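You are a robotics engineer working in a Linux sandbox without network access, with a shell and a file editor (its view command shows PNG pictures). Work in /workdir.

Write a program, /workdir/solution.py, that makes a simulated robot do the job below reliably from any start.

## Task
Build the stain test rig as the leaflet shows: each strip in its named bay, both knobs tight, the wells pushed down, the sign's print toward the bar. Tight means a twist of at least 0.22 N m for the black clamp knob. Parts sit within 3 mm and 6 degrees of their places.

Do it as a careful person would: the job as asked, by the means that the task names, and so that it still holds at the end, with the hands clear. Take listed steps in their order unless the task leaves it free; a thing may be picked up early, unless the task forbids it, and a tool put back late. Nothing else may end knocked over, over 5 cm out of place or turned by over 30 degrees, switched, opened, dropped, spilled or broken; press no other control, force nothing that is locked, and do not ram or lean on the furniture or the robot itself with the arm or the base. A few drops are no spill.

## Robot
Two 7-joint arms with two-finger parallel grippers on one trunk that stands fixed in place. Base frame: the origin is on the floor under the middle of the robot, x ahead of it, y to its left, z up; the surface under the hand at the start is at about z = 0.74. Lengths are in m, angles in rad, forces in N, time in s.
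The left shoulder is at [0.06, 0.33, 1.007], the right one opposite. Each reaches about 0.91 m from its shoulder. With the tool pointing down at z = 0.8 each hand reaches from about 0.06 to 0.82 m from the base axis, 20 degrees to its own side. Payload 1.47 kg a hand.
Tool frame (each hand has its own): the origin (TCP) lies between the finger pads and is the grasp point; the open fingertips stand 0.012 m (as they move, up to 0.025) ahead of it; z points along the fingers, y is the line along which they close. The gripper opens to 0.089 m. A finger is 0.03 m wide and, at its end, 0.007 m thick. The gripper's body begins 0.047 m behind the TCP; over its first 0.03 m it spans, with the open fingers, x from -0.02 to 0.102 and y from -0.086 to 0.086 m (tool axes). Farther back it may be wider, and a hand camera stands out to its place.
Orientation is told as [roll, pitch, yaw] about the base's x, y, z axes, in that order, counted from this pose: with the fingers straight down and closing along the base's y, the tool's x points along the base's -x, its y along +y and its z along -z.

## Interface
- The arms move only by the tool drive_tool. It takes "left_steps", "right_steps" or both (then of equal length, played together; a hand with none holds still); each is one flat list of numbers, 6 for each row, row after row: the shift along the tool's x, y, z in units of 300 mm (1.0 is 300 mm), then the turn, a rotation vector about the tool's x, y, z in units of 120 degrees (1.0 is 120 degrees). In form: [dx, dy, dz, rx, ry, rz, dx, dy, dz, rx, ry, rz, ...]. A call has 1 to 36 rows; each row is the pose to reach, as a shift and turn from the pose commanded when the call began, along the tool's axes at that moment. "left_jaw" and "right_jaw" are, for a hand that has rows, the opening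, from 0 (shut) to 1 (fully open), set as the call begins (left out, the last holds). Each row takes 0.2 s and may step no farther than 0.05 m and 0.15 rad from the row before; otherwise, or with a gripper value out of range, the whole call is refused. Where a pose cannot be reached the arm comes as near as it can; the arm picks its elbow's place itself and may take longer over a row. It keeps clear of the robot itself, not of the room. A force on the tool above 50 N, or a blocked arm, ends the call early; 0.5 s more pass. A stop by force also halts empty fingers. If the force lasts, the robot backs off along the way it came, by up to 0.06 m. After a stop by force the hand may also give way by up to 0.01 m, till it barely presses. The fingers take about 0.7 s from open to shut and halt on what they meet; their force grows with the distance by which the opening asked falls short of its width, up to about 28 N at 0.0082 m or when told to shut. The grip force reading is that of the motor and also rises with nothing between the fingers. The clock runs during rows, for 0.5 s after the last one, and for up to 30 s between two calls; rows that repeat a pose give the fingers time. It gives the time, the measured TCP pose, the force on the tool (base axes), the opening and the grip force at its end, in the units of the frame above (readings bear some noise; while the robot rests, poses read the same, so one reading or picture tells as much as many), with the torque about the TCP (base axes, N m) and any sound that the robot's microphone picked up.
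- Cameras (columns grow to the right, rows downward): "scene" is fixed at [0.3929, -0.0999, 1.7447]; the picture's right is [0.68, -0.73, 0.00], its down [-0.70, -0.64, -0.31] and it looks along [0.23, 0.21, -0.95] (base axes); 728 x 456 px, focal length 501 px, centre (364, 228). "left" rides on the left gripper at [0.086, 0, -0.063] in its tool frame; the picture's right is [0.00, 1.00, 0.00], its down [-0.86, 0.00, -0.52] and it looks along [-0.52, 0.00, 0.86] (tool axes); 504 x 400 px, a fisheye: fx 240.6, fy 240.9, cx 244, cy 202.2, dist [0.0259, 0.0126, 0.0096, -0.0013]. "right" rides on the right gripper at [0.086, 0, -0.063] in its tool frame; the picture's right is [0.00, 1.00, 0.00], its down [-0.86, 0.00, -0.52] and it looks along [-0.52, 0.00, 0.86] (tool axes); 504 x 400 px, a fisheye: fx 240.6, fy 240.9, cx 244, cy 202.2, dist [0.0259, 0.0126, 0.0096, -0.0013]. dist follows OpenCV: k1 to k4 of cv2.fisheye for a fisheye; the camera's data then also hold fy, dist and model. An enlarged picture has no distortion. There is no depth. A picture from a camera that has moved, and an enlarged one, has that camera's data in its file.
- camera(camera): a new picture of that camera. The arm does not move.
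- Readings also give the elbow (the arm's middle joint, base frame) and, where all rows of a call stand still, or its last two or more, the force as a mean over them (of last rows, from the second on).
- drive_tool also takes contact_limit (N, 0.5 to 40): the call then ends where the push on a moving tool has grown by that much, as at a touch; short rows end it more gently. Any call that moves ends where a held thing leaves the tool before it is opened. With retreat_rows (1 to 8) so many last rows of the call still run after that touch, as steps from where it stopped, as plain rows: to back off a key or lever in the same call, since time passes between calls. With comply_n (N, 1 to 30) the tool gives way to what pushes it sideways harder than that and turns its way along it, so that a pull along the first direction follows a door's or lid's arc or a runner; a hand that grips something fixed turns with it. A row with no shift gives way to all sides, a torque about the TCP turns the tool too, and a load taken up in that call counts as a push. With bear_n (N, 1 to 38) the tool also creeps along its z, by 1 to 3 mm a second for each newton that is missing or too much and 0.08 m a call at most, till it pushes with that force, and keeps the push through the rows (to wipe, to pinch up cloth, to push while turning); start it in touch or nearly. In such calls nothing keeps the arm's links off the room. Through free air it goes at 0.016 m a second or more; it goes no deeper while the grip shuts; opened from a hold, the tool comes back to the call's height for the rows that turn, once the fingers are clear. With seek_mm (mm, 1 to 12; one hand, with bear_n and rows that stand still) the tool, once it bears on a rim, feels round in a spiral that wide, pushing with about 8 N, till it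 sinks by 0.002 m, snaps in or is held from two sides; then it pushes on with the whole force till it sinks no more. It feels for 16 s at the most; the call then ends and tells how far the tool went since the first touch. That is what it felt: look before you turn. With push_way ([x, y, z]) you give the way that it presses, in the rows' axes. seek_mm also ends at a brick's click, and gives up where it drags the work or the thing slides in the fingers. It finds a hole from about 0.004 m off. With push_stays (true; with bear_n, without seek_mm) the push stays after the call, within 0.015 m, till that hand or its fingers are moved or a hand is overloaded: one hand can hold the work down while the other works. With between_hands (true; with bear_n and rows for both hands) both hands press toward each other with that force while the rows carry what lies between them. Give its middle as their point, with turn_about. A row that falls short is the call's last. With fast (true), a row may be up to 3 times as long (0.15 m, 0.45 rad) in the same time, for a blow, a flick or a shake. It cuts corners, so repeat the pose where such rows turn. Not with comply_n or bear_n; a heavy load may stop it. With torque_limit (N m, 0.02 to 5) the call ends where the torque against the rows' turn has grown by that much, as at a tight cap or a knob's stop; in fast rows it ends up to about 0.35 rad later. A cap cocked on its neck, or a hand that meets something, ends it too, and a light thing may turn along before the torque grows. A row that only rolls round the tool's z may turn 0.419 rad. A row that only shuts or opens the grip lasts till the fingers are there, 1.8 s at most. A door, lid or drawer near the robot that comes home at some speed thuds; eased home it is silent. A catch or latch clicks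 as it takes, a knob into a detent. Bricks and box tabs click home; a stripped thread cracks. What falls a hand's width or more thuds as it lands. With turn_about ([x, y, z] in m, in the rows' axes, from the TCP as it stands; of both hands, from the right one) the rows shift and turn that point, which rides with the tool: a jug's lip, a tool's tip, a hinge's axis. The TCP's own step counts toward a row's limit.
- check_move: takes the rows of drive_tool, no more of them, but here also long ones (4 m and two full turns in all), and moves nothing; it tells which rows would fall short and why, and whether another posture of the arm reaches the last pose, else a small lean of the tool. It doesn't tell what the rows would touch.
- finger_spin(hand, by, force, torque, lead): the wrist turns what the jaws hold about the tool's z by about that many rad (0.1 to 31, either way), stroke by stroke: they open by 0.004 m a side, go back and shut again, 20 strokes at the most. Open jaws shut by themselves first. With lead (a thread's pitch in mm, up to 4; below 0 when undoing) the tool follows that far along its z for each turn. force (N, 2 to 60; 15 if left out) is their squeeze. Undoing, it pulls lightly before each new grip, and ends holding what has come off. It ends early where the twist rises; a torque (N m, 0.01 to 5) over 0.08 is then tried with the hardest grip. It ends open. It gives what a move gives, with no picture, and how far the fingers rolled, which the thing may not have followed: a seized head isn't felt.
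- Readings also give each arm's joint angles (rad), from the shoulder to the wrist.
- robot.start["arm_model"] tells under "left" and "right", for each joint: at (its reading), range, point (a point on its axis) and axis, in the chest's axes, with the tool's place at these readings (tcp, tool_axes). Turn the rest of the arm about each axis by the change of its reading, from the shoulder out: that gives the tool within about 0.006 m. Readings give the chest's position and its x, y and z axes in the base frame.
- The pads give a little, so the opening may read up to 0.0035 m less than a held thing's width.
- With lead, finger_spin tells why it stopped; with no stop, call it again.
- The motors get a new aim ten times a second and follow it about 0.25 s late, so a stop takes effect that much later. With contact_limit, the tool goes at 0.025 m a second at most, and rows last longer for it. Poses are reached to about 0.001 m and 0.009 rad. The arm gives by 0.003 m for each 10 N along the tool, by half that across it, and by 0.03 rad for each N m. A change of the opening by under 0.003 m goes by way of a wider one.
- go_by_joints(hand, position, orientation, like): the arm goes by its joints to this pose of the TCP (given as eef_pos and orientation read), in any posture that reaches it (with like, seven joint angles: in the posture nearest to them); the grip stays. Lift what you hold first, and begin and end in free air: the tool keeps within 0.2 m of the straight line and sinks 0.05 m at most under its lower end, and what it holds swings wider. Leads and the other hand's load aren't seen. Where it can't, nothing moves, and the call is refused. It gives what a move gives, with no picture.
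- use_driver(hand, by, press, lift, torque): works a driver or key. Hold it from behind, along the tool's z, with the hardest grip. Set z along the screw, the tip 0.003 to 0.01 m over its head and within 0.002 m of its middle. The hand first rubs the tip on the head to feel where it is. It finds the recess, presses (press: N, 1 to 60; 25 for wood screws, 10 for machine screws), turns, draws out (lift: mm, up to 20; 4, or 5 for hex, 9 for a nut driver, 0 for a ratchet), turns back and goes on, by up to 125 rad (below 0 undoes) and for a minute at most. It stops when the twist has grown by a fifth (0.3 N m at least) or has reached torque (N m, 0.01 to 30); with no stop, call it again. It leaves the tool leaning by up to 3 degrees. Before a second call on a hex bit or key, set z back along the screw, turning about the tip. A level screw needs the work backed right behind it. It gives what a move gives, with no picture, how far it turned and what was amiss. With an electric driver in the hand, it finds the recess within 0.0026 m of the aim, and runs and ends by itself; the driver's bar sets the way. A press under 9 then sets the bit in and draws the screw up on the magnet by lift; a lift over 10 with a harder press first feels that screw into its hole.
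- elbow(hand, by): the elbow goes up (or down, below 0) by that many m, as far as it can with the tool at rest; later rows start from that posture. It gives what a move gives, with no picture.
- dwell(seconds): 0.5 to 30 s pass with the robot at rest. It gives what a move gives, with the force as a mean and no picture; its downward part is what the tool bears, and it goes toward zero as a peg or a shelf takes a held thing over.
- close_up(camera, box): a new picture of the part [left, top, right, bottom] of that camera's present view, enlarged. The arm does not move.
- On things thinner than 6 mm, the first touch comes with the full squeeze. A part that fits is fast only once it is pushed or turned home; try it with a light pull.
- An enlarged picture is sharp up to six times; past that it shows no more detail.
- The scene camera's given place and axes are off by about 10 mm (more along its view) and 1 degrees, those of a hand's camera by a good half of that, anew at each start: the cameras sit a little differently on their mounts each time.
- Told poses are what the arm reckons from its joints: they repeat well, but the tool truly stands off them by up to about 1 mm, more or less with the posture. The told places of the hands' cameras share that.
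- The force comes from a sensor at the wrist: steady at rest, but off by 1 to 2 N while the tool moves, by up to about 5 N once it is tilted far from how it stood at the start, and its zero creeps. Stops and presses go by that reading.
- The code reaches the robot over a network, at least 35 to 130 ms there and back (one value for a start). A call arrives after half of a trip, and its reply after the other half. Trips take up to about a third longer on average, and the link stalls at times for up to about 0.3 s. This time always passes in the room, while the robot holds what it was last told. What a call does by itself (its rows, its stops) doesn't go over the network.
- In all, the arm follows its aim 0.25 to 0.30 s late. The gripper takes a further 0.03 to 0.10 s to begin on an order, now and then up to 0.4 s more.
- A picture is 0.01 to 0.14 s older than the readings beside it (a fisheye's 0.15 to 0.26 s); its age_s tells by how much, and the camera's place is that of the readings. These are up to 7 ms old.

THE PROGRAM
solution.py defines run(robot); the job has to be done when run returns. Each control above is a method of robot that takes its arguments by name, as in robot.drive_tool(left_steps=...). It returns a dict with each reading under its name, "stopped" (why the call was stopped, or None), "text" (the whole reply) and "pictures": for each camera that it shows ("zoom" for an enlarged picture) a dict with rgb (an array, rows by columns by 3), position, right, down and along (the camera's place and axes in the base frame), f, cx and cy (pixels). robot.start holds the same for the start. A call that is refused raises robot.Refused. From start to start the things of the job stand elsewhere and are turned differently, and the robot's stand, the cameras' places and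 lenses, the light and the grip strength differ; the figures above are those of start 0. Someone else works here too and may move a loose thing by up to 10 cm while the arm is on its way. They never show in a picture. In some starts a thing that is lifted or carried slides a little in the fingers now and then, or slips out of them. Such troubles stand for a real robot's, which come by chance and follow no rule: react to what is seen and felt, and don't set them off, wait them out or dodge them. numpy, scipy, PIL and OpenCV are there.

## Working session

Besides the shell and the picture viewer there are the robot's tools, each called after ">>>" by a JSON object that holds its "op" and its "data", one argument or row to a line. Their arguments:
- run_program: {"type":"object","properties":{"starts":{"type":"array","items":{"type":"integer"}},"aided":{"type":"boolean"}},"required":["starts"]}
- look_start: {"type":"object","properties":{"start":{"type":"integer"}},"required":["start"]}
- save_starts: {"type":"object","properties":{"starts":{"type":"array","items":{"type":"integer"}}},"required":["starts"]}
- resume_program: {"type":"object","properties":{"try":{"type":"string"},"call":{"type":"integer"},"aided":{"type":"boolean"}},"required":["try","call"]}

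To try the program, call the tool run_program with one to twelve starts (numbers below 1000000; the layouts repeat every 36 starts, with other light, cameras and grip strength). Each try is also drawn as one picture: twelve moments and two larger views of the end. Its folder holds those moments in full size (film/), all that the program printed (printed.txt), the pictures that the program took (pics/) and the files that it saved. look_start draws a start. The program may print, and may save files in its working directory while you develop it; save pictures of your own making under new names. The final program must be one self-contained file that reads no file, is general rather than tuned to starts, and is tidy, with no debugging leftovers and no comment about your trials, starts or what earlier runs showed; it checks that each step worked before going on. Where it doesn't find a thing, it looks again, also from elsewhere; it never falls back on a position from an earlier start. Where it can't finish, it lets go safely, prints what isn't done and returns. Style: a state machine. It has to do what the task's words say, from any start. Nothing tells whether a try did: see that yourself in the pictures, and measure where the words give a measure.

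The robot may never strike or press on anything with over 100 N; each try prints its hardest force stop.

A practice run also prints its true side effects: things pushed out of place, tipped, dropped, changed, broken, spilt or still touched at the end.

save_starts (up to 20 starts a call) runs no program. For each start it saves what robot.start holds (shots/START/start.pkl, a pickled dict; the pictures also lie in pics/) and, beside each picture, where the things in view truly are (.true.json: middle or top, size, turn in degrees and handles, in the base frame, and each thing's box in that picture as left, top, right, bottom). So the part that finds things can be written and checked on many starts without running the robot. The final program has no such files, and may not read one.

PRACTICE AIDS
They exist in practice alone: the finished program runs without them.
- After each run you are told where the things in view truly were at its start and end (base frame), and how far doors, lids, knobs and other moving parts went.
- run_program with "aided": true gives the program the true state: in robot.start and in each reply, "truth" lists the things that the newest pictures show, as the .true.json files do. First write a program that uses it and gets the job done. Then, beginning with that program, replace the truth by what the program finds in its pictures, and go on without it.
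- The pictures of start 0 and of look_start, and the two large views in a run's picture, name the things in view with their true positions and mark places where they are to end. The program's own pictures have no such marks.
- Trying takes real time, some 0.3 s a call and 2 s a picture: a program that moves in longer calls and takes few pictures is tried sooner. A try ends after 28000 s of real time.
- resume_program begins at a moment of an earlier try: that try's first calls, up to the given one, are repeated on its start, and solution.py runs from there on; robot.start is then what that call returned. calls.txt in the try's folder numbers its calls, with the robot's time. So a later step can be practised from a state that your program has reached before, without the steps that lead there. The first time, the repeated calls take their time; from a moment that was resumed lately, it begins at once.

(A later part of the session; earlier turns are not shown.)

```bash
cd /workdir && cat src/g_arm.py
```

```text
# ------------------------------------------------------------------ the arms

FULL_OPEN = 0.0888
RELEASE = 8 * MM                # the jaws open by this much to let go
SHOULDER_Y = 0.33
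UPPER_ARM, UPPER_KINK = 0.2977, 0.1773
FOREARM, FOREARM_KINK = 0.3512, 0.2225
WRIST_OUT, WRIST_BACK = 0.076, 0.2468
STRETCH = 0.646                 # farthest that the wrist is taken from the shoulder
BULGE = 0.15                    # the forearm stands out to the left of the elbow by this much
ROLL_RANGE = 2.8
PARKING = {"left": (0.33, 0.3, 1.02), "right": (0.3, -0.5, 1.02)}


class Trouble(Exception):
    """A step did not work as it should."""


class NoWay(Trouble):
    """A move is not possible, and the arm has not set out."""


def tip_depth(opening):
    """How far the fingertips stand ahead of the TCP."""
    return np.interp(opening / MM, (0, 20, 36, 50, 70, 89), (25, 25.3, 24.6, 22.9, 18.8, 12.4)) * MM


def hand_boxes(opening):
    """Fingers, links, body, camera and wrist as (low, high) corners in the tool frame."""
    w, d = opening / 2 / MM, tip_depth(opening) / MM
    finger = [((-15.5, w, d - 17), (15.5, w + 7.5, d)),
              ((-15.5, w, d - 41), (15.5, w + 13, d - 16)),
              ((-17, w, -50), (17, w + 21, d - 39)),
              ((-20, 0, -80), (20, w + 42, -47))]
    other = [((a[0], -b[1], a[2]), (b[0], -a[1], b[2])) for a, b in finger]
    rest = [((-40, -60, -150), (40, 60, -52)),
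            ((40, -25, -110), (120, 25, -66)),
            ((70, -22, -66), (105, 22, -46)),
            ((-55, -55, -290), (55, 55, -150))]
    return np.array(finger + other + rest) * MM


def box_corners(boxes):
    return np.vstack([corners(high - low, (high + low) / 2) for low, high in boxes])


def box_planes(low, high):
    return np.vstack([np.column_stack([np.eye(3), -high]), np.column_stack([-np.eye(3), low])])


def gap(tool, opening, points, load=None, upright=1.0):
    """The distance, up to 40 mm, from the hand and its load to the points; height counts `upright` times."""
    bodies = [(tool, hand_boxes(opening))]
    if load is not None:
        bodies.append((tool @ load.pose, np.outer((-0.5, 0.5), load.kind.size)[None]))
    least = 0.04
    for t, boxes in bodies:
        local = apply(inv(t), points)
        local = local[((local > boxes[:, 0].min(0) - least) & (local < boxes[:, 1].max(0) + least)).all(1), None]
        ways = (local - np.clip(local, boxes[:, 0], boxes[:, 1])) @ t[:3, :3].T * (1, 1, upright)
        least = np.linalg.norm(ways, axis=-1).min(initial=least)
    return least


def angle_about(a, b, axis):
    return np.arctan2(np.linalg.det([a, b, axis]), a @ b - (a @ axis) * (b @ axis))


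def cross(a, b):
    return np.array([a[1] * b[2] - a[2] * b[1], a[2] * b[0] - a[0] * b[2], a[0] * b[1] - a[1] * b[0]])


def between(a, b, share):
    step = inv(a) @ b
    return a @ pose(step[:3, 3] * share, rot(rotvec(step) * share))


class Link:
    """The robot, and its newest readings."""

    def __init__(self, robot):
        self.robot, self.readings = robot, dict(robot.start)

    def call(self, control, **arguments):
        try:
            reply = getattr(self.robot, control)(**arguments)
        except self.robot.Refused as refusal:
            raise NoWay(f"{control} was refused: {refusal}") from None
        self.readings.update(reply)
        return reply


class Arm:
    """One arm with its hand and camera. `aim` is the pose that it was last told to take."""

    def __init__(self, link, side, room):
        self.link, self.side, self.room = link, side, room
        start = link.readings
        model = start["arm_model"][side]
        chest = pose(start["chest position"], np.transpose(start["chest axes"]))
        u, _, vt = np.linalg.svd(np.transpose(model["tool_axes"]))
        self.model = (np.array(model["at"]), apply(chest, model["point"]),
                      unit(model["axis"]) @ chest[:3, :3].T, chest @ pose(model["tcp"], u @ vt))
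        self.limits = np.transpose(model["range"]) + np.array([[0.15], [-0.15]])
        self.limits[:, 6] = -ROLL_RANGE, ROLL_RANGE
        self.shoulder = self.model[1][0]
        self.signs = np.where(np.arange(7) % 2, 1, np.sign(self.model[2][0][2]))
        self.neighbour = next(np.array(place) for other, place in PARKING.items() if other != side)
        self.mount = Mount()
        self.finder = View(start["pictures"][side], self.mount)
        self.camera = inv(self.tool) @ self.finder.told
        self.aim = self.tool
        self.load = None

    def read(self, name):
        return np.array(self.link.readings[f"{self.side}_{name}"])

    @property
    def tool(self):
        axes = Rotation.from_euler("xyz", self.read("orientation")).as_matrix() @ TOOL_DOWN
        return pose(self.read("eef_pos"), axes)

    @property
    def opening(self):
        return float(self.read("grip_width"))

    # kinematics

    def frame(self, place, pointing, swivel=0.0):
        """The shoulder-to-wrist vector, the elbow's hinge, the forearm's axis and the wrist's way out."""
        forearm = unit((place - self.shoulder) * (1, 1, 0))
        for _ in range(5):
            out = unit(forearm - pointing * (forearm @ pointing))
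            wrist = place - WRIST_BACK * pointing - WRIST_OUT * out - self.shoulder
            span = np.linalg.norm(wrist)
            hinge = rot(wrist / span * swivel) @ unit(cross(Z, wrist))
            bend = np.arccos(np.clip((FOREARM ** 2 + span ** 2 - UPPER_ARM ** 2) / (2 * FOREARM * span), -1, 1))
            forearm = rot(hinge * (bend + FOREARM_KINK)) @ wrist / span
        return wrist, hinge, forearm, out

    def pose_at(self, place, roll, pointing=-Z):
        """The tool pose at which the last joint stands at about `roll`; at 0 the camera is outermost."""
        place, pointing = np.asarray(place, float), unit(pointing)
        x = rot(pointing * roll) @ self.frame(place, pointing)[3]
        return pose(place, np.column_stack([x, cross(pointing, x), pointing]))

    def roll_of(self, t):
        return angle_about(self.frame(t[:3, 3], t[:3, 2])[3], t[:3, 0], t[:3, 2])

    def raised(self, t, height):
        """The pose that much higher, at first along the pads, and drawn in as far as the reach requires."""
        t = shift(*-t[:2, 1] * t[2, 1] * min(height, 0.025), height) @ t
        for _ in range(3):
            wrist = self.frame(t[:3, 3], t[:3, 2])[0]
            beyond = np.linalg.norm(wrist) - STRETCH
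            if beyond > 0:
                t = pose(-(beyond + 2 * MM) * unit(wrist * (1, 1, 0))) @ t
        return t

    def forward(self, joints):
        """The tool's pose, and how far to the left the arm stands out."""
        at, points, axes, tool = self.model
        t, places, ways = np.eye(4), [], []
        for point, axis, change in zip(points, axes, joints - at):
            places.append(apply(t, point))
            ways.append(t[:3, :3] @ axis)
            spin = rot(axis * change)
            t = t @ pose(point - spin @ point, spin)
        elbow, wrist, hinge = places[3], places[4], ways[3]
        left = max(elbow[1] + 0.07, elbow[1] + BULGE * hinge[1],
                   (elbow[1] + wrist[1]) / 2 + BULGE * hinge[1], wrist[1] + 0.12)
        return t @ tool, left

    def posture(self, goal, near=np.zeros(7)):
        """Joint angles for a pose, with the elbow up and clear of the wall and the parked arm, or None."""
        for swivel in (0.0, 0.15, 0.3, 0.45, 0.6, 0.8):
            wrist, hinge, forearm, out = self.frame(goal[:3, 3], goal[:3, 2], swivel)
            span = np.linalg.norm(wrist)
            beside = np.array([self.shoulder + wrist, apply(goal, -WRIST_BACK * Z)]) - self.neighbour
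            if not 0.19 < span < STRETCH or np.linalg.norm(beside[:, :2], axis=1).min() < 0.18:
                return None
            lift = np.arccos((UPPER_ARM ** 2 + span ** 2 - FOREARM ** 2) / (2 * UPPER_ARM * span))
            upper = rot(-hinge * (lift + UPPER_KINK)) @ wrist / span
            pointing = goal[:3, 2]
            knuckle = cross(out, pointing)
            options = [self.signs * (angle_about(Y, pivot, Z), angle_about(Z, upper, pivot),
                                     angle_about(pivot, hinge, upper),
                                     angle_about(upper, forearm, hinge) % (2 * np.pi),
                                     angle_about(hinge, knuckle, forearm),
                                     angle_about(forearm, pointing, knuckle),
                                     angle_about(out, goal[:3, 0], pointing))
                       for pivot in np.outer((1, -1), unit(cross(Z, upper)))]
            options = [q for q in options if (q > self.limits[0]).all() and (q < self.limits[1]).all()]
            if not options:
                return None
            joints = min(options, key=lambda q: np.abs(q - near).sum() + np.abs(q).sum())
            reached, left = self.forward(joints)
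            if np.abs(reached - goal).max() > 0.012 or joints[5] < 0.2:
                return None
            if left < self.room.wall_y - 0.04:
                return joints
        return None

    # moves

    def drive(self, poses, opening=None, **options):
        """Play poses as rows. Returns whether the touch that was asked for has stopped them."""
        steps = [inv(self.aim) @ p for p in poses]
        options[f"{self.side}_steps"] = [
            float(v) for s in steps for v in np.r_[s[:3, 3] / 0.3, rotvec(s) / (120 * DEG)]]
        if opening is not None:
            options[f"{self.side}_jaw"] = float(np.clip(opening / FULL_OPEN, 0, 1))
        stopped = self.link.call("drive_tool", **options)["stopped"]
        if not stopped:
            self.aim = poses[-1]
            return False
        way = poses[-1][:3, 3] - self.aim[:3, 3]
        if "row's line" in stopped and way @ way > 1e-8:
            self.aim = between(self.aim, poses[-1], (self.tool - self.aim)[:3, 3] @ way / (way @ way))
        else:
            self.aim = self.tool
        if "as was asked" not in stopped:
            raise Trouble(stopped)
        return True

    def line(self, goal, step):
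        change = inv(self.aim) @ goal
        count = int(max(np.linalg.norm(change[:3, 3]) / step, np.linalg.norm(rotvec(change)) / 0.1)) + 1
        count = min(count, 34)
        return [between(self.aim, goal, (k + 1) / count) for k in range(count)]

    def glide(self, goal, opening=None, step=0.02):
        self.drive(self.line(goal, step) + [goal], opening)

    def touch(self, goal, force, step=4 * MM):
        """Go straight toward the goal; returns whether a touch of that force ended the move."""
        return self.drive(self.line(goal, step) + [goal], contact_limit=force)

    def seek(self, force):
        """Bear down on a rim and feel round until the load sinks in."""
        try:
            self.drive([self.aim] * 2, bear_n=force, seek_mm=3, push_way=(-self.aim[2, :3]).tolist())
        except Trouble as end:
            if "left the tool" in str(end):
                raise

    def rise(self, height, step=0.012, **options):
        heights = np.linspace(0, height, int(height / step) + 2)[1:]
        return self.drive([self.raised(self.aim, up) for up in np.r_[heights, height]], **options)

    def jaws(self, opening):
        self.drive([self.aim] * 3, opening)

    def outline(self, t):
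        """The corner points of the hand and its load at a pose."""
        points = box_corners(hand_boxes(self.opening))
        if self.load is not None:
            points = np.vstack([points, apply(self.load.pose, corners(self.load.kind.size))])
        return apply(t, points)

    def cruising(self, t):
        return self.raised(t, max(0.0, self.room.cruise_z - self.outline(t)[:, 2].min()))

    def sweeps_clear(self, start, end):
        """Whether going evenly from one set of joint angles to another keeps off everything."""
        path = [self.forward(start + (end - start) * share) for share in np.linspace(0, 1, 17)]
        if max(left for _, left in path) > max(path[0][1] + 0.002, self.room.wall_y - 0.025):
            return False
        places = np.array([t[:3, 3] for t, _ in path])
        if np.linalg.norm(places - np.linspace(places[0], places[-1], len(path)), axis=1).max() > 0.16:
            return False
        if places[:, 2].min() < min(places[0, 2], places[-1, 2]) - 0.035:
            return False
        if min(self.outline(t)[:, 2].min() for t, _ in path) < self.room.cruise_z - 0.012:
            return False
        tall = self.room.tall_points()
        gaps = [gap(t, self.opening, tall, self.load) for t, _ in path]
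        return min(gaps) >= min(0.025, gaps[0] - 0.003, gaps[-1] - 0.003)

    def detours(self, start, goal, count=160):
        """Poses in free air between two others, straying ever farther from the direct way."""
        dice, tall = np.random.default_rng(0), self.room.tall_points()
        rolls = self.roll_of(start), self.roll_of(goal)
        for stray in np.sqrt(np.linspace(0, 1, count)):
            share = np.clip(0.5 + stray * dice.uniform(-0.7, 0.7), 0, 1)
            mean = start + share * (goal - start)
            place = mean[:3, 3] + stray * dice.uniform((-0.16, -0.16, 0), (0.16, 0.16, 0.12))
            pointing = mean[:3, 2] + stray * dice.uniform((-0.4, -0.4, -1.2), (0.4, 0.4, 0.2))
            via = self.cruising(self.pose_at(place, np.interp(share, (0, 1), rolls), pointing))
            if gap(via, self.opening, tall, self.load) > 0.03:
                yield via

    def route(self, start, joints, goal):
        """The shortest chain of poses, each with its joint angles, that leads clear to the goal, or None."""
        end = self.posture(goal, joints)
        if end is None:
            return None
        if self.sweeps_clear(joints, end):
            return [(goal, end)]
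        stops = [(start, joints), (goal, end)] + [(t, self.posture(t, end)) for t in self.detours(start, goal)]
        stops = [stop for stop in stops if stop[1] is not None]
        angles = np.array([q for _, q in stops])
        lengths = 1 + np.linalg.norm(angles - angles[:, None], axis=-1)
        clear = cache(lambda a, b: self.sweeps_clear(angles[a], angles[b]))
        while (before := dijkstra(lengths, indices=0, return_predecessors=True)[1])[1] >= 0:
            path = [1]
            while path[0]:
                path.insert(0, before[path[0]])
            blocked = next((leg for leg in zip(path, path[1:]) if not clear(*leg)), None)
            if blocked is None:
                return [stops[k] for k in path[1:]]
            lengths[blocked] = 0
        return None

    def swing(self, goal, joints, halvings=2):
        """Go by the joints, in shorter stretches if the robot finds no way for the whole."""
        angles = Rotation.from_matrix(goal[:3, :3] @ TOOL_DOWN).as_euler("xyz")
        try:
            stopped = self.link.call("go_by_joints", hand=self.side, position=goal[:3, 3].tolist(),
                                     orientation=angles.tolist(), like=joints.tolist())["stopped"]
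        except NoWay:
            if not halvings:
                raise
            middle = (self.read("joint angles") + joints) / 2
            self.swing(self.forward(middle)[0], middle, halvings - 1)
            self.swing(goal, joints, halvings - 1)
            return
        self.aim = self.tool if stopped else goal
        if stopped:
            raise Trouble(stopped)

    def travel(self, goal, opening=None):
        """Go up, set the jaws, and go across above the parts and down to the goal."""
        missing = (self.cruising(self.aim) - self.aim)[2, 3]
        if missing > MM:
            self.rise(missing)
        if opening is not None and abs(opening - self.opening) > MM:
            self.jaws(opening)
        legs = self.route(self.aim, self.read("joint angles"), self.cruising(goal))
        if legs is None:
            raise NoWay(f"the {self.side} arm has no clear way to {np.round(goal[:3, 3], 2)}")
        for t, joints in legs:
            self.swing(t, joints)
        self.glide(goal)

    def spin(self, angle, torque):
        """Turn what is between the fingers along its thread; returns how far, and whether up to that torque."""
        reply = self.link.call("finger_spin", hand=self.side, by=float(angle), torque=torque,
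                               lead=float(np.sign(angle)) * THREAD_PITCH / MM)
        self.aim = self.tool
        if reply["stopped"] and "torque asked for" not in reply["stopped"]:
            raise Trouble(reply["stopped"])
        return reply["fingers rolled"], bool(reply["stopped"])

    def park(self):
        if np.linalg.norm(self.aim[:3, 3] - PARKING[self.side]) > 0.01:
            self.travel(self.pose_at(PARKING[self.side], 1.2 * np.sign(self.shoulder[1])))

    # pictures

    def can_hover(self, t):
        return self.posture(t) is not None and gap(t, FULL_OPEN, self.room.tall_points()) > 0.03

    def station(self, place, height, roll):
        """A pose from which the camera has a good view of a place, or None."""
        inward = unit((0.35 - place[0], self.shoulder[1] / 3 - place[1], 0))
        for back in np.arange(0, 0.3, 0.04):
            t = self.cruising(self.pose_at(place + height * Z + back * inward, roll, -0.5 * Z - back * inward))
            if self.can_hover(t):
                return t
        return None

    def look(self, points=None):
        """A picture from this hand, enlarged on the points if there are any."""
        tool = self.tool
        hand = [box_planes(low - MM, high + MM) @ inv(tool) for low, high in hand_boxes(self.opening)[:9]]
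        if points is None:
            return View(self.link.call("camera", camera=self.side)["pictures"][self.side], self.mount, hand)
        self.finder.told = tool @ self.camera
        pixels = self.finder.project(points)
        low = np.clip(pixels.min(0) - 10, 0, self.finder.size - 60)
        high = np.clip(pixels.max(0) + 10, low + 60, self.finder.size)
        reply = self.link.call("close_up", camera=self.side, box=[int(v) for v in np.r_[low, high]])
        return View(reply["pictures"]["zoom"], self.mount, hand)
```

```bash
cd /workdir && cat src/i_plan.py
```

```text
# ------------------------------------------------------------------ planning grasps

STRAIGHT_DOWN = 0.036           # the last stretch of the way down onto a part
THIN = 6 * MM                   # a part lower than this is gripped with the fingertips on the table
TILTS = np.array([0, 8, -8, 16, -16, 24, -24, 32, -32, 40, -40, 50, -50, 58, -58, 66, -66]) * DEG
DEPTHS = ((0.012, 0.0), (0.004, 0.5))       # how far the fingertips go past a grip's centre, and what that costs
SPARES = ((0.016, 0.0), (0.009, 0.3))       # how much wider than a part the jaws open, and what that costs


@dataclass
class Move:
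    """One arm carries a part from `start` to `end`; `hold` is the tool's pose in the part's frame."""
    arm: Arm
    start: np.ndarray
    end: np.ndarray
    hold: np.ndarray
    grip: Grip
    opening: float
    cost: float


def underside(at):
    """The axis of a part that points most nearly down."""
    down = -at[2, :3]
    return np.sign(down) * (np.arange(3) == np.argmax(np.abs(down)))


def slant(axes):
    return np.arccos(np.clip(-axes[2, 2], -1, 1))


def grounded(kind, at):
    """The pose's attitude, with the part's lowest point at z = 0."""
    return pose(-Z * (kind.skin @ at[2, :3]).min(), at[:3, :3])


def levelled(kind, at):
    """The nearest attitude in which the part lies squarely on z = 0."""
    axis = cross(at[:3, :3] @ underside(at), -Z)
    return grounded(kind, turn(unit(axis) * np.arcsin(np.linalg.norm(axis))) @ at)


def lies_low(kind, at):
    return apply(at, kind.skin)[:, 2].max() < TABLE_Z + THIN


def on_table(kind, at):
    return shift(*at[:2, 3], TABLE_Z) @ levelled(kind, at)


def settled(kind, at):
    """A measured pose, put exactly flat on the table if the part lies so low."""
    return on_table(kind, at) if lies_low(kind, at) else at


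def leeway(kind, at):
    """The way down in a resting part's frame, and how far from its middle the fingers may reach that way."""
    down = underside(at)
    height = abs(kind.size @ down)
    if height < THIN:
        return np.r_[-at[2, :3], at[2, 3] - TABLE_Z]
    return np.r_[down, height / 2 - (kind.keep_free if down[2] else 2.5 * MM)]


def closings(kind, at):
    """Ways to close on a part: its pose or a twin of that, the grip, and the tool's axes there."""
    tried = set()
    for twin, grip, side in itertools.product(kind.twins, kind.grips, (1, -1)):
        start, line = at @ twin, side * grip.line
        way, down = start[:3, :3] @ line, -start[2, :3]
        key = (*way.round(2), *apply(start, grip.centre).round(3))
        if abs(way[2]) > 0.8 or key in tried:
            continue
        tried.add(key)
        for tilt in TILTS:
            ahead = rot(line * tilt) @ unit(down - line * (line @ down))
            yield start, grip, np.column_stack([cross(line, ahead), line, ahead])


def hold_for(kind, grip, axes, deepest, leeways):
    """The tool's pose on a part that gives the pads the best purchase within the leeways, or None."""
    face = 1 - grip.line
    size = np.minimum(grip.patch, 0.09) * face
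    patch = lattice(size, grip.centre, min(2 * MM, size[face > 0].min() / 4), inside=True)
    across = np.linspace(-0.024, 0.024, 25)[:, None] * axes[:, 0] + grip.centre
    depth = np.full(len(across), deepest)
    for *down, reach in leeways:
        corner = 15.5 * MM * abs(axes[:, 0] @ down) + (grip.width / 2 + 0.012) * abs(axes[:, 1] @ down)
        depth = np.minimum(depth, (reach - corner - across @ down) / max(axes[:, 2] @ down, 0.05))
    tips = across + depth[:, None] * axes[:, 2]
    local = (patch - tips[:, None]) @ axes
    touched = (np.abs(local[..., 0]) < 15 * MM) & (local[..., 2] < -0.5 * MM) & (local[..., 2] > -0.03)
    count = touched.sum(1)
    off = touched @ patch / np.maximum(count, 1)[:, None] - grip.centre
    lever = np.linalg.norm(off * (1 - np.abs(leeways[:, :3].prod(0))), axis=1)
    best = np.argmax(count / (1 + (lever / 0.008) ** 2) - 20 * np.linalg.norm(across - grip.centre, axis=1))
    hold = pose(tips[best] - axes[:, 2] * (tip_depth(grip.width) + MM), axes)
    area = touched[best].mean() * size[face > 0].prod()
    return hold if area > 15 * MM ** 2 and gap(hold, grip.width + 0.03, kind.skin) > 4 * MM else None


def clearance(arm, tool, opening, points):
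    """The room round the hand as it comes down on a pose; 0 if the arm cannot go that way."""
    heights = apply(tool, box_corners(hand_boxes(opening)))[:, 2].reshape(-1, 8) - TABLE_Z
    if heights[:8].min() < 0 or heights[8:].min() < 6 * MM:
        return 0.0
    if any(arm.posture(t) is None for t in (tool, shift(z=STRAIGHT_DOWN) @ tool, arm.raised(tool, 0.1))):
        return 0.0
    return min(gap(arm.raised(tool, up), opening, points, upright=4) for up in (0, 0.015, 0.035, 0.07))


class Planner:
    """Finds moves that take one part toward its goal. The first of the arms is preferred."""

    def __init__(self, arms, room, part, goal):
        self.arms, self.room, self.part, self.kind, self.goal = arms, room, part, part.kind, goal
        self.holds, self.gaps, self.clouds, self.leads_on = {}, {}, {}, {}

    def gap(self, arm, tool, opening):
        key, region = (arm.side, opening, *tool[:3].round(3).ravel()), tuple(tool[:3, 3].round(1))
        if region not in self.clouds:
            self.clouds[region] = self.room.points(np.array(region), self.part)
        if key not in self.gaps:
            self.gaps[key] = clearance(arm, tool, opening, self.clouds[region])
        return self.gaps[key]

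    def moves(self, start, end, hold, grip, cost):
        """The moves with this hold that an arm has room for."""
        pick, put = start @ hold, end @ hold
        for (rank, arm), (spare, worry) in itertools.product(enumerate(self.arms), SPARES):
            opening = min(grip.width + spare, FULL_OPEN)
            first = self.gap(arm, pick, opening)
            second = first > 3 * MM and self.gap(arm, put, grip.width + RELEASE)
            if second > 3 * MM:
                extra = (worry + 0.1 * rank + sum(max(0, 1 - g / 0.012) ** 2 for g in (first, second))
                         + 0.02 * (arm.roll_of(pick) ** 2 + arm.roll_of(put) ** 2)
                         + 0.5 * np.linalg.norm(start[:3, 3] - arm.shoulder) - 0.3)
                yield Move(arm, start, end, hold, grip, opening, cost + extra)

    def square_move(self, at, ends, steepest):
        """The easiest move by one of the part's grips from a pose to one of the ends, or None."""
        options, best = [], None
        for (start, grip, axes), end in itertools.product(closings(self.kind, at), ends):
            slants = np.array([slant(start[:3, :3] @ axes), slant(end[:3, :3] @ axes)])
            if slants[0] < TILTS.max() + 0.1 and slants[1] < steepest:
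                cost = (slants + slants ** 2).sum() + 1.5 * (grip is not self.kind.grips[0])
                options += [(cost + worry, start, end, grip, axes, depth) for depth, worry in DEPTHS]
        for cost, start, end, grip, axes, depth in sorted(options, key=lambda option: option[0]):
            if best is not None and cost > best.cost:
                break
            leeways = np.array([leeway(self.kind, start), leeway(self.kind, end)])
            key = (grip, depth, *axes.round(2).ravel(), *leeways.round(3).ravel())
            if key not in self.holds:
                self.holds[key] = hold_for(self.kind, grip, axes, depth, leeways)
            if self.holds[key] is not None:
                best = cheapest([best, *self.moves(start, end, self.holds[key], grip, cost)])
        return best

    def places(self, attitude, count=6):
        """For a few free spots in easy reach, the poses at which the part can be put down there."""
        here = self.part.pose[:3, 3]
        wish = (here + 2 * np.array([0.45, np.clip(here[1], -0.25, 0.25), 0])) / 3
        attitudes = [spin @ attitude for spin in spins(12)]
        return itertools.islice(self.room.free_places(self.part, attitudes, wish), count)

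    @cached_property
    def stopovers(self):
        return [ends for rest in self.kind.rests for ends in self.places(rest)]

    def first_move(self, at, stops):
        """The first move of a way to the goal on which the part is put down and taken anew so often, or None."""
        if not stops:
            return self.square_move(at, [self.goal @ twin for twin in self.kind.twins], 42 * DEG)
        for ends in self.stopovers:
            while move := self.square_move(at, [e for e in ends if self.leads_on.get((id(e), stops), True)], 84 * DEG):
                key, rested = (id(move.end), stops), on_table(self.kind, move.end)
                self.leads_on[key] = self.leads_on.get(key) or self.first_move(rested, stops - 1)
                if self.leads_on[key]:
                    return move
        return None

    def pinches(self):
        """Holds from straight above, on whatever corners the pads meet, with their grips and skews."""
        at, skin = self.part.pose, apply(self.part.pose, self.kind.shape.skin(2 * MM))
        for spin, z in itertools.product(spins(24), np.arange(skin[:, 2].min() + MM, at[2, 3] + 0.01, 3 * MM)):
            tips = pose((*at[:2, 3], z), spin[:3, :3] @ TOOL_DOWN)
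            local = apply(inv(tips), skin)
            local = local[(np.abs(local[:, 0]) < 15 * MM) & (local[:, 2] < 0)]
            if len(local):
                one, other = (local[way > way.max() - 0.7 * MM].mean(0) for way in (local[:, 1], -local[:, 1]))
                width, middle = one[1] - other[1], (one + other) / 2
                skew = np.linalg.norm((one - other)[::2]) / max(width, MM) + abs(middle[0]) / 0.05
                if width < 0.078 and skew < 0.5 and max(one[2], other[2]) < -2 * MM and local[:, 2].min() > -0.05:
                    yield inv(at) @ tips @ shift(0, middle[1], -tip_depth(width) - MM), Grip(Y, width * Y), skew

    def pinch_move(self):
        """A move that only gets the part out of a tight place, to settle on a free spot."""
        pinches = list(self.pinches())
        for ends in self.places(grounded(self.kind, self.part.pose)):
            move = cheapest(move for hold, grip, skew in pinches for end in ends[::4]
                            for move in self.moves(self.part.pose, end, hold, grip, 3 * skew))
            if move:
                return move
        return None

    def put_aside(self, arm):
        """A pose at which the arm can put down the part that it holds, or None."""
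        held = arm.tool @ arm.load.pose
        for ends in self.places(levelled(self.kind, held), 8):
            for end in sorted(ends, key=lambda end: np.linalg.norm(rotvec(inv(end) @ held))):
                if self.gap(arm, end @ inv(arm.load.pose), arm.opening + RELEASE) > 8 * MM:
                    return end
        return None


def cheapest(moves):
    return min(filter(None, moves), key=lambda move: move.cost, default=None)
```

```bash
cd /workdir && cat src/j_job.py
```

```text
# ------------------------------------------------------------------ looking

class Crew:
    """The two arms, of which one works while the other is parked, and their ways of looking at things."""

    def __init__(self, robot):
        link = Link(robot)
        self.room = Room()
        self.arms = [Arm(link, side, self.room) for side in ("left", "right")]

    @property
    def arm(self):
        return self.arms[0]

    def use(self, arm):
        self.arms.sort(key=lambda other: other is not arm)
        self.arms[1].park()

    def use_nearest(self, place):
        self.use(min(self.arms, key=lambda arm: np.linalg.norm(place - arm.shoulder) + 0.1 * (arm is not self.arm)))

    def visit(self, stations):
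        """Go to those of the stations that can be reached, and yield at each."""
        for station in stations:
            if station is not None and self.arm.can_hover(station):
                try:
                    self.arm.travel(station, FULL_OPEN)
                except NoWay:
                    continue
                yield

    def go_round(self, place, height):
        rolls = (-2.1, 0, 2.1) if self.arm.roll_of(self.arm.aim) < 0 else (2.1, 0, -2.1)
        return self.visit(self.arm.station(place, height, roll) for roll in rolls)

    def views_round(self, place, height):
        return [self.arm.look() for _ in self.go_round(place, height)]

    def close_view(self, kind, *poses):
        box = corners(np.minimum(kind.size + 0.016, 0.3))
        return self.arm.look(np.vstack([apply(at, box) for at in poses]))

    def close_views_round(self, part):
        """Enlarged views of a part from several sides, and whole ones from the same places."""
        self.use_nearest(part.pose[:3, 3])
        views = [view for _ in self.go_round(part.pose[:3, 3], 0.08 + part.kind.size.max() / 4)
                 for view in (self.close_view(part.kind, part.pose), self.arm.look())]
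        return views[::2], views[1::2]

    def face(self, kind, at):
        """Go where the camera looks at the front (-y) of a part."""
        stations = [self.arm.station(at[:3, 3], kind.size[2] / 2 + 0.07, roll) for roll in np.linspace(-2.7, 2.7, 13)]
        stations = [t for t in stations if t is not None]
        for _ in self.visit(sorted(stations, key=lambda t: unit((inv(at) @ t @ self.arm.camera)[:3, 3])[1])):
            return
        raise Trouble(f"there is no place from which to see the {kind.name}")

    def sweep(self, arm, x, yaw):
        """Views of this arm's half of the table."""
        self.use(arm)
        side = np.sign(arm.shoulder[1])
        axes = rot(Z * side * yaw) @ TOOL_DOWN @ rot(Y * 10 * DEG)
        views = [arm.look() for _ in self.visit(pose((x, side * y, 1.0), axes) for y in (0.08, 0.26))]
        if side > 0 and views:
            self.room.wall_y = find_wall(views)
        last = pose((x, min(side * 0.45, self.room.wall_y - 0.24), 0.97), axes)
        return views + [arm.look() for _ in self.visit([last])]

    def calibrate(self, arm, height):
        self.use(arm)
        middle = self.room.rig[:3, 3]
        views = self.views_round(middle, height)
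        views += [arm.look() for _ in self.visit([pose(0.12 * unit((arm.shoulder - middle) * (1, 1, 0))) @ arm.aim])]
        found = fit_mount(views, self.room.rig) if views else Fit(self.room.rig)
        if found.support < 0.75:
            arm.mount.fix = pose()
            raise Trouble(f"the {arm.side} camera's pictures of the rig do not agree")
        arm.mount.calibrated = True
        self.room.move_rig(found.pose)

    def refit_rig(self, views):
        """The rig's pose as these pictures show it, if they show enough of it."""
        room, found = self.room, Fit(self.room.rig)
        for doubt in (1.5, 5):
            if found.support < 0.75:
                found = max(fit(views, RIG_SHAPE, room.rig, spread(doubt, doubt, 0.6, 0.15, 0.15, doubt / 3),
                                room.solids(room.rig, room.fixtures[BASE]), 900),
                            found, key=lambda option: option.support + 0.05 * (option is found))
        if found.seen <= 0.05:
            return room.rig
        if found.support < 0.5:
            raise Trouble("the rig is not where it was")
        room.move_rig(found.pose)
        return found.pose


# ------------------------------------------------------------------ the job

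TIGHT = 0.28                    # N m that a knob must resist, with a margin over the 0.22 that is asked
FIRM = 0.36                     # N m with which it is done up
KNOB_TRAVEL = 8.4 * MM          # a knob drops over its stud until it stands this far above the bar
PROUD = 2.6 * MM                # a part that stops this far short of its place has not gone in
TOUCH = 4.0                     # N
PUSH = 10.0                     # N
PATIENCE = 24                   # setbacks in one step before it is given up


@dataclass(eq=False)
class Step:
    """One part's place on the rig, and the part once it is there."""
    name: str
    kind: Kind
    place: np.ndarray
    part: Part = None
    setbacks: int = 0


def leaflet_steps():
    bar_top = STRIP[2] + BAR[2]
    return ([Step(f"{name} strip in its bay", STRIPS[name], shift(x, ROW_Y, STRIP[2] / 2))
             for name, x in BAY_X.items()]
            + [Step("clamp bar on the studs", CLAMP_BAR, shift(0, ROW_Y, bar_top - BAR[2] / 2))]
            + [Step(f"knob {n} tight", CLAMP_KNOB, shift(x, ROW_Y, bar_top + KNOB[2] / 2))
               for n, x in enumerate(STUD_X, 1)]
            + [Step(f"well down on the {name} strip", STAIN_WELL, shift(x, ROW_Y, STRIP[2] + WELL[2] / 2))
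               for name, x in BAY_X.items()]
            + [Step("sign in its slot, print toward the bar", TEST_SIGN, shift(0, SLOT_Y, SIGN[2] / 2))])


class State(Enum):
    SURVEY = auto()         # look over the whole table
    CHOOSE = auto()         # take the leaflet's next step and plan its move
    SEARCH = auto()         # look for a lost part, one stretch of the table at a time
    EXAMINE = auto()        # see from close by how a part lies
    APPROACH = auto()       # go over the part and see that it is still there
    GRASP = auto()
    SET_DOWN = auto()       # put the part on a free spot, for a better grip
    CARRY = auto()
    SEAT = auto()           # line the part up with its place and lower it in
    TIGHTEN = auto()
    CHECK = auto()          # see that the part sits as it should
    INSPECT = auto()        # see that all of them still do
    RECOVER = auto()        # empty the hand after a trouble
    FINISH = auto()         # clear the hands and report
    END = auto()


class Job(Crew):
    """The state machine. Each state is the method of its name, which returns the next state."""

    def __init__(self, robot):
        super().__init__(robot)
        self.steps = leaflet_steps()
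        self.step = self.steps[0]
        self.part = self.move = None
        self.relaying = False
        self.misses = 0
        self.viewpoints = itertools.cycle([(0.58, 90 * DEG, 0.15), (0.46, 60 * DEG, 0.16), (0.64, 115 * DEG, 0.14)])
        self.last_seen = shift(0.5, 0, TABLE_Z)
        self.lookouts, self.mistaken = [], []

    def run(self):
        state = State.SURVEY
        while state is not State.END:
            try:
                state = getattr(self, state.name.lower())()
            except Trouble as trouble:
                print(f"{self.step.name}, {state.name.lower()}: {trouble}")
                self.step.setbacks += 1
                state = State.RECOVER
            if self.step.setbacks >= PATIENCE and state is not State.END:
                state = State.FINISH

    @property
    def kind(self):
        return self.step.kind

    @property
    def goal(self):
        return self.room.rig @ self.step.place

    @property
    def gripped_squarely(self):
        return self.move.grip in self.kind.grips

    # measuring

    def measure_hold(self, view):
        """See how the part sits in the fingers, in which it may have slid."""
        arm = self.arm
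        across = np.abs(arm.load.pose[1, :3]) > 0.7
        found = Fit(None)
        for slide in (1.5, 6, 12):
            doubt = spread(*np.where(across, 0.7, min(slide, 7)), *np.where(across, slide, 0.3))
            found = max(fit([view], self.kind.shape, arm.tool @ arm.load.pose, doubt),
                        found, key=lambda option: option.support + 0.03 * (option is found))
        if found.support < 0.4 or not self.holding():
            raise Trouble(f"the {self.kind.name} does not sit in the fingers as it did")
        self.part.pose, arm.load.pose = found.pose, inv(arm.tool) @ found.pose

    def line_up(self):
        """Measure the held part and its place in the same pictures; returns the pose to set it at."""
        views = [self.close_view(self.kind, self.arm.tool @ self.arm.load.pose, self.goal), self.arm.look()]
        self.measure_hold(views[0])
        rig = self.refit_rig(views)
        if self.kind is STAIN_WELL:
            bar = next(step for step in self.steps if step.kind is CLAMP_BAR)
            holes = fit(views, CLAMP_BAR.shape, rig @ bar.place, spread(1, 1, 0.6, 0.1, 0.1, 0.3),
                        self.room.solids(rig, bar.part), 1200)
            if holes.support > 0.6:
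                rig = holes.pose @ inv(bar.place)
        goal = level(*(rig @ self.step.place)[:3, 3], yaw_of(rig))
        return min((goal @ twin for twin in self.kind.twins),
                   key=lambda end: np.linalg.norm(rotvec(inv(end) @ self.part.pose)))

    def seated(self, part, goal, views):
        """The pose at which the pictures show the part in its place, or None."""
        kind = part.kind
        tip = min(2.5, 0.15 / kind.size.max())
        found = fit(views, kind.shape, goal, spread(1.2, 1.2, 2.5, tip, tip, 10 if kind.round else 1),
                    self.room.solids(goal, part), 500)
        return found.pose if found.support > 0.45 and in_place(kind, found.pose, goal) else None

    # handling

    def holding(self):
        if self.arm.load is None:
            return False
        width = self.move.grip.width
        least = max(width - 0.008, 0.4 * width) if self.gripped_squarely else 0.4 * self.kind.size.min()
        return least < self.arm.opening < width + 0.008

    def let_go(self):
        self.part.pose = self.arm.tool @ self.arm.load.pose
        self.arm.load = None
        self.arm.jaws(self.arm.opening + RELEASE)

    def put_down(self, end):
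        arm = self.arm
        tool = end @ inv(arm.load.pose)
        arm.travel(arm.cruising(tool))
        if not arm.touch(shift(z=STRAIGHT_DOWN) @ tool, TOUCH):
            arm.touch(shift(z=-8 * MM) @ tool, TOUCH)
        self.let_go()
        arm.rise(0.07)

    def forget(self):
        """Take the part as lost, so that it is looked for afresh."""
        self.room.parts.remove(self.part)
        self.last_seen, self.part = self.part.pose, None
        self.lookouts, self.mistaken = self.room.lookouts(self.last_seen), []

    def done(self):
        self.part.pose, self.part.built_in = self.goal, True
        self.step.part, self.part = self.part, None
        print(f"done: {self.step.name}")

    # states

    def survey(self):
        room, (x, yaw, height) = self.room, next(self.viewpoints)
        views = [view for arm in list(self.arms) for view in self.sweep(arm, x, yaw)]
        found = find_rig(views, room.built_in())
        if found.support < 0.6:
            raise Trouble("the rig's base is not in sight")
        room.move_rig(found.pose)
        for arm in list(self.arms):
            if not arm.mount.calibrated:
                room.map_bounds(views)
                self.calibrate(arm, height)
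        room.map_bounds(views)
        room.find_laid_out(views)
        room.map_clutter(views, room.table)
        self.lookouts = room.lookouts(self.last_seen)
        return State.CHOOSE

    def choose(self):
        self.part = None
        if all(step.part for step in self.steps):
            return State.INSPECT
        self.step = next(step for step in self.steps if not step.part)
        kind, goal = self.kind, self.goal
        for self.part in sorted(self.room.loose(kind), key=lambda part: apart(part.pose, goal)):
            at = self.part.pose
            if not self.part.sure:
                return State.EXAMINE
            if kind is CLAMP_KNOB and in_place(kind, at, shift(z=KNOB_TRAVEL / 2) @ goal, 7 * MM, 12 * DEG):
                return State.TIGHTEN
            if in_place(kind, at, goal, 2 * MM, 3 * DEG):
                self.done()
                return State.CHOOSE
            planner = Planner(self.arms, self.room, self.part, goal)
            direct = planner.first_move(at, 0)
            self.move = direct or planner.first_move(at, 1) or planner.first_move(at, 2) or planner.pinch_move()
            self.relaying = not direct
            if self.move:
                return State.APPROACH
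        if not self.part and self.lookouts:
            return State.SEARCH
        self.step.setbacks += PATIENCE // 4
        raise Trouble(f"no grip on the {kind.name} is within reach" if self.part else f"no {kind.name} is in sight")

    def search(self):
        room, place = self.room, self.lookouts[0]
        self.use_nearest(place)
        views, area = self.views_round(place, 0.19), room.table & room.around(place, SEARCH_RADIUS)
        if views and area.any():
            if apart(room.rig, pose(place)) < SEARCH_RADIUS:
                self.refit_rig(views)
            guesses = [at for at in (self.last_seen, self.goal) if apart(at, pose(place)) < SEARCH_RADIUS]
            for found in find_fallen(views, self.kind, room.shape(place), room.floor(area), guesses):
                if found.support > 0.5 and all(apart(found.pose, at) > 0.012 for at in self.mistaken):
                    self.part = Part(self.kind, found.pose, sure=False)
                    room.parts.append(self.part)
                    return State.EXAMINE
        self.lookouts.pop(0)
        return State.CHOOSE

    def examine(self):
        room, part, kind = self.room, self.part, self.kind
        enlarged, whole = self.close_views_round(part)
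        found = pin_down(enlarged, kind, part.pose, room.solids(part.pose, part))
        if found.support < 0.6 or not has_colour(whole, kind, found.pose):
            room.parts.remove(part)
            self.mistaken.append(part.pose)
            return State.CHOOSE
        part.pose, part.sure = settled(kind, found.pose), True
        room.note_holder(part)
        room.map_clutter(whole, room.table & room.around(part.pose[:3, 3], 0.15))
        return State.CHOOSE

    def approach(self):
        move, part, kind = self.move, self.part, self.kind
        self.use(move.arm)
        if kind is TEST_SIGN:
            self.face(kind, part.pose)
        else:
            self.arm.travel(self.arm.raised(move.start @ move.hold, 0.075), move.opening)
        views, solids = [self.close_view(kind, move.start)], self.room.solids(move.start, part)
        doubt = resting_doubt(move.start, 3, 0.6, 2 if kind is TEST_SIGN else 0.3, 0.25 / kind.size.max())
        found = fit(views, kind.shape, move.start, doubt, solids, 400)
        if found.support < 0.55:
            raise Trouble(f"the {kind.name} is not where it was seen")
        move.start = settled(kind, found.pose)
        part.pose = right_way_round(views, kind, move.start, solids)
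        if not in_place(kind, part.pose, move.start):
            self.step.setbacks += 1
            return State.EXAMINE
        return State.GRASP

    def grasp(self):
        arm, move = self.arm, self.move
        tool = move.start @ move.hold
        if self.kind is TEST_SIGN:
            arm.travel(arm.raised(tool, 0.06), move.opening)
        arm.glide(arm.raised(tool, 0.06))
        if arm.drive([arm.raised(tool, up) for up in np.r_[np.linspace(0.056, 0, 15), 0]], contact_limit=TOUCH):
            raise Trouble("the fingers met something on their way down")
        if lies_low(self.kind, move.start):
            arm.touch(shift(z=-0.01) @ tool, TOUCH, MM)
            arm.glide(shift(z=tip_depth(move.grip.width) - tip_depth(move.opening) - 0.5 * MM) @ arm.aim)
        arm.jaws(move.grip.width - move.grip.squeeze)
        held = inv(arm.tool) @ move.start
        held[1, 3] = inv(move.hold)[1, 3]
        arm.load = Part(self.kind, held)
        if not self.holding():
            raise Trouble(f"the fingers closed to {arm.opening / MM:.0f} mm")
        if arm.rise(STRAIGHT_DOWN, 5 * MM, contact_limit=2 * PUSH):
            self.let_go()
            raise Trouble(f"the {self.kind.name} is stuck")
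        self.misses = 0
        return State.SET_DOWN if self.relaying else State.CARRY

    def set_down(self):
        if self.gripped_squarely:
            self.measure_hold(self.close_view(self.kind, self.arm.tool @ self.arm.load.pose))
        self.put_down(self.move.end)
        self.step.setbacks += 1
        self.forget()
        return State.SEARCH

    def carry(self):
        self.arm.travel(self.arm.cruising(self.move.end @ self.move.hold))
        self.move.end = self.line_up()
        return State.SEAT

    def seat(self):
        arm, kind = self.arm, self.kind
        tool = self.move.end @ inv(arm.load.pose)
        if clearance(arm, tool, arm.opening + RELEASE / 2, self.room.points(tool[:3, 3], self.part)) < MM:
            raise Trouble(f"the {kind.name} has slid so far that the hand has no room")
        hover = shift(z=kind.entry + 0.012) @ tool
        arm.glide(shift(z=max(0.0, (arm.aim - hover)[2, 3])) @ hover)
        if arm.touch(hover, TOUCH):
            raise Trouble(f"the {kind.name} met something above its place")
        self.move.end = self.line_up()
        stop = KNOB_TRAVEL if kind is CLAMP_KNOB else 0.0
        tool = shift(z=stop) @ self.move.end @ inv(arm.load.pose)
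        arm.glide(shift(z=kind.entry - stop + 5 * MM) @ tool, step=4 * MM)
        arm.touch(shift(z=-4 * MM) @ tool, TOUCH, 2 * MM)
        if (arm.tool - tool)[2, 3] > PROUD:
            arm.seek(PUSH)
        if (arm.tool - tool)[2, 3] > PROUD:
            arm.rise(max(4 * MM, (hover - arm.aim)[2, 3]), 4 * MM)
            self.misses += 1
            if self.misses == 5:
                raise Trouble(f"the {kind.name} does not go in")
            return State.SEAT
        if kind in (STAIN_WELL, TEST_SIGN):
            arm.touch(shift(z=-5 * MM) @ arm.aim, PUSH, MM)
        self.let_go()
        arm.rise(0.07)
        return State.TIGHTEN if kind is CLAMP_KNOB else State.CHECK

    def tighten(self):
        place = self.goal[:3, 3] + (KNOB_TRAVEL + 2 * MM - KNOB[2] / 2 + tip_depth(KNOB[0])) * Z
        if self.arm.posture(self.arm.pose_at(place + STRAIGHT_DOWN * Z, 0)) is None:
            self.use(self.arms[1])
        arm = self.arm
        tool = arm.pose_at(place, np.clip(arm.roll_of(arm.aim), -2.5, 2.5))
        arm.travel(arm.raised(tool, STRAIGHT_DOWN), KNOB[0] + 0.016)
        if arm.touch(tool, TOUCH):
            raise Trouble("the fingers met something on their way down")
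        total, tight = 0.0, False
        while not tight:
            if total * THREAD_PITCH / (2 * np.pi) > 1.5 * KNOB_TRAVEL:
                raise Trouble("the knob turns without getting tight")
            arm.glide(tool)
            rolled, tight = arm.spin(15, TIGHT)
            total += max(rolled, 3)
        arm.spin(0.5, FIRM)
        if not arm.spin(1.0, TIGHT)[1]:
            raise Trouble("the knob has not stayed tight")
        arm.rise(0.07)
        return State.CHECK

    def check(self):
        part, kind = self.part, self.kind
        if kind is TEST_SIGN:
            self.face(kind, self.goal)
        part.pose = self.goal
        views = [self.close_view(kind, self.goal), self.arm.look()]
        at = self.seated(part, self.refit_rig(views) @ self.step.place, views[:1])
        if at is None or not in_place(kind, at, right_way_round(views[:1], kind, at, self.room.solids(at, part))):
            raise Trouble(f"the {kind.name} does not sit as it should")
        self.done()
        return State.CHOOSE

    def inspect(self):
        views = [self.close_view(BASE, shift(z=0.02) @ self.room.rig) for _ in self.go_round(self.room.rig[:3, 3], 0.17)]
        self.refit_rig(views)
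        doubtful = [step for step in self.steps if self.seated(step.part, step.part.pose, views) is None
                    and self.seated(step.part, step.part.pose, self.close_views_round(step.part)[0]) is None]
        for step in doubtful:
            step.part.built_in = step.part.sure = False
            step.part, step.setbacks = None, step.setbacks + PATIENCE // 4
        clamped = any(step.kind in (CLAMP_BAR, *STRIPS.values()) for step in doubtful)
        return State.CHOOSE if doubtful and not clamped else State.FINISH

    def recover(self):
        if self.holding():
            end = Planner(self.arms, self.room, self.part, self.goal).put_aside(self.arm)
            self.put_down(self.move.start if end is None else end)
        elif self.arm.load is not None:
            self.let_go()
        if self.part is None:
            return State.SURVEY
        self.forget()
        return State.SEARCH

    def finish(self):
        for clear_up in (self.recover, self.arms[0].park, self.arms[1].park):
            try:
                clear_up()
            except Trouble as trouble:
                print(f"while clearing the hands: {trouble}")
        left = [step.name for step in self.steps if step.part is None]
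        print("Not done: " + "; ".join(left) if left else "The rig is built.")
        return State.END


def run(robot):
    Job(robot).run()
```

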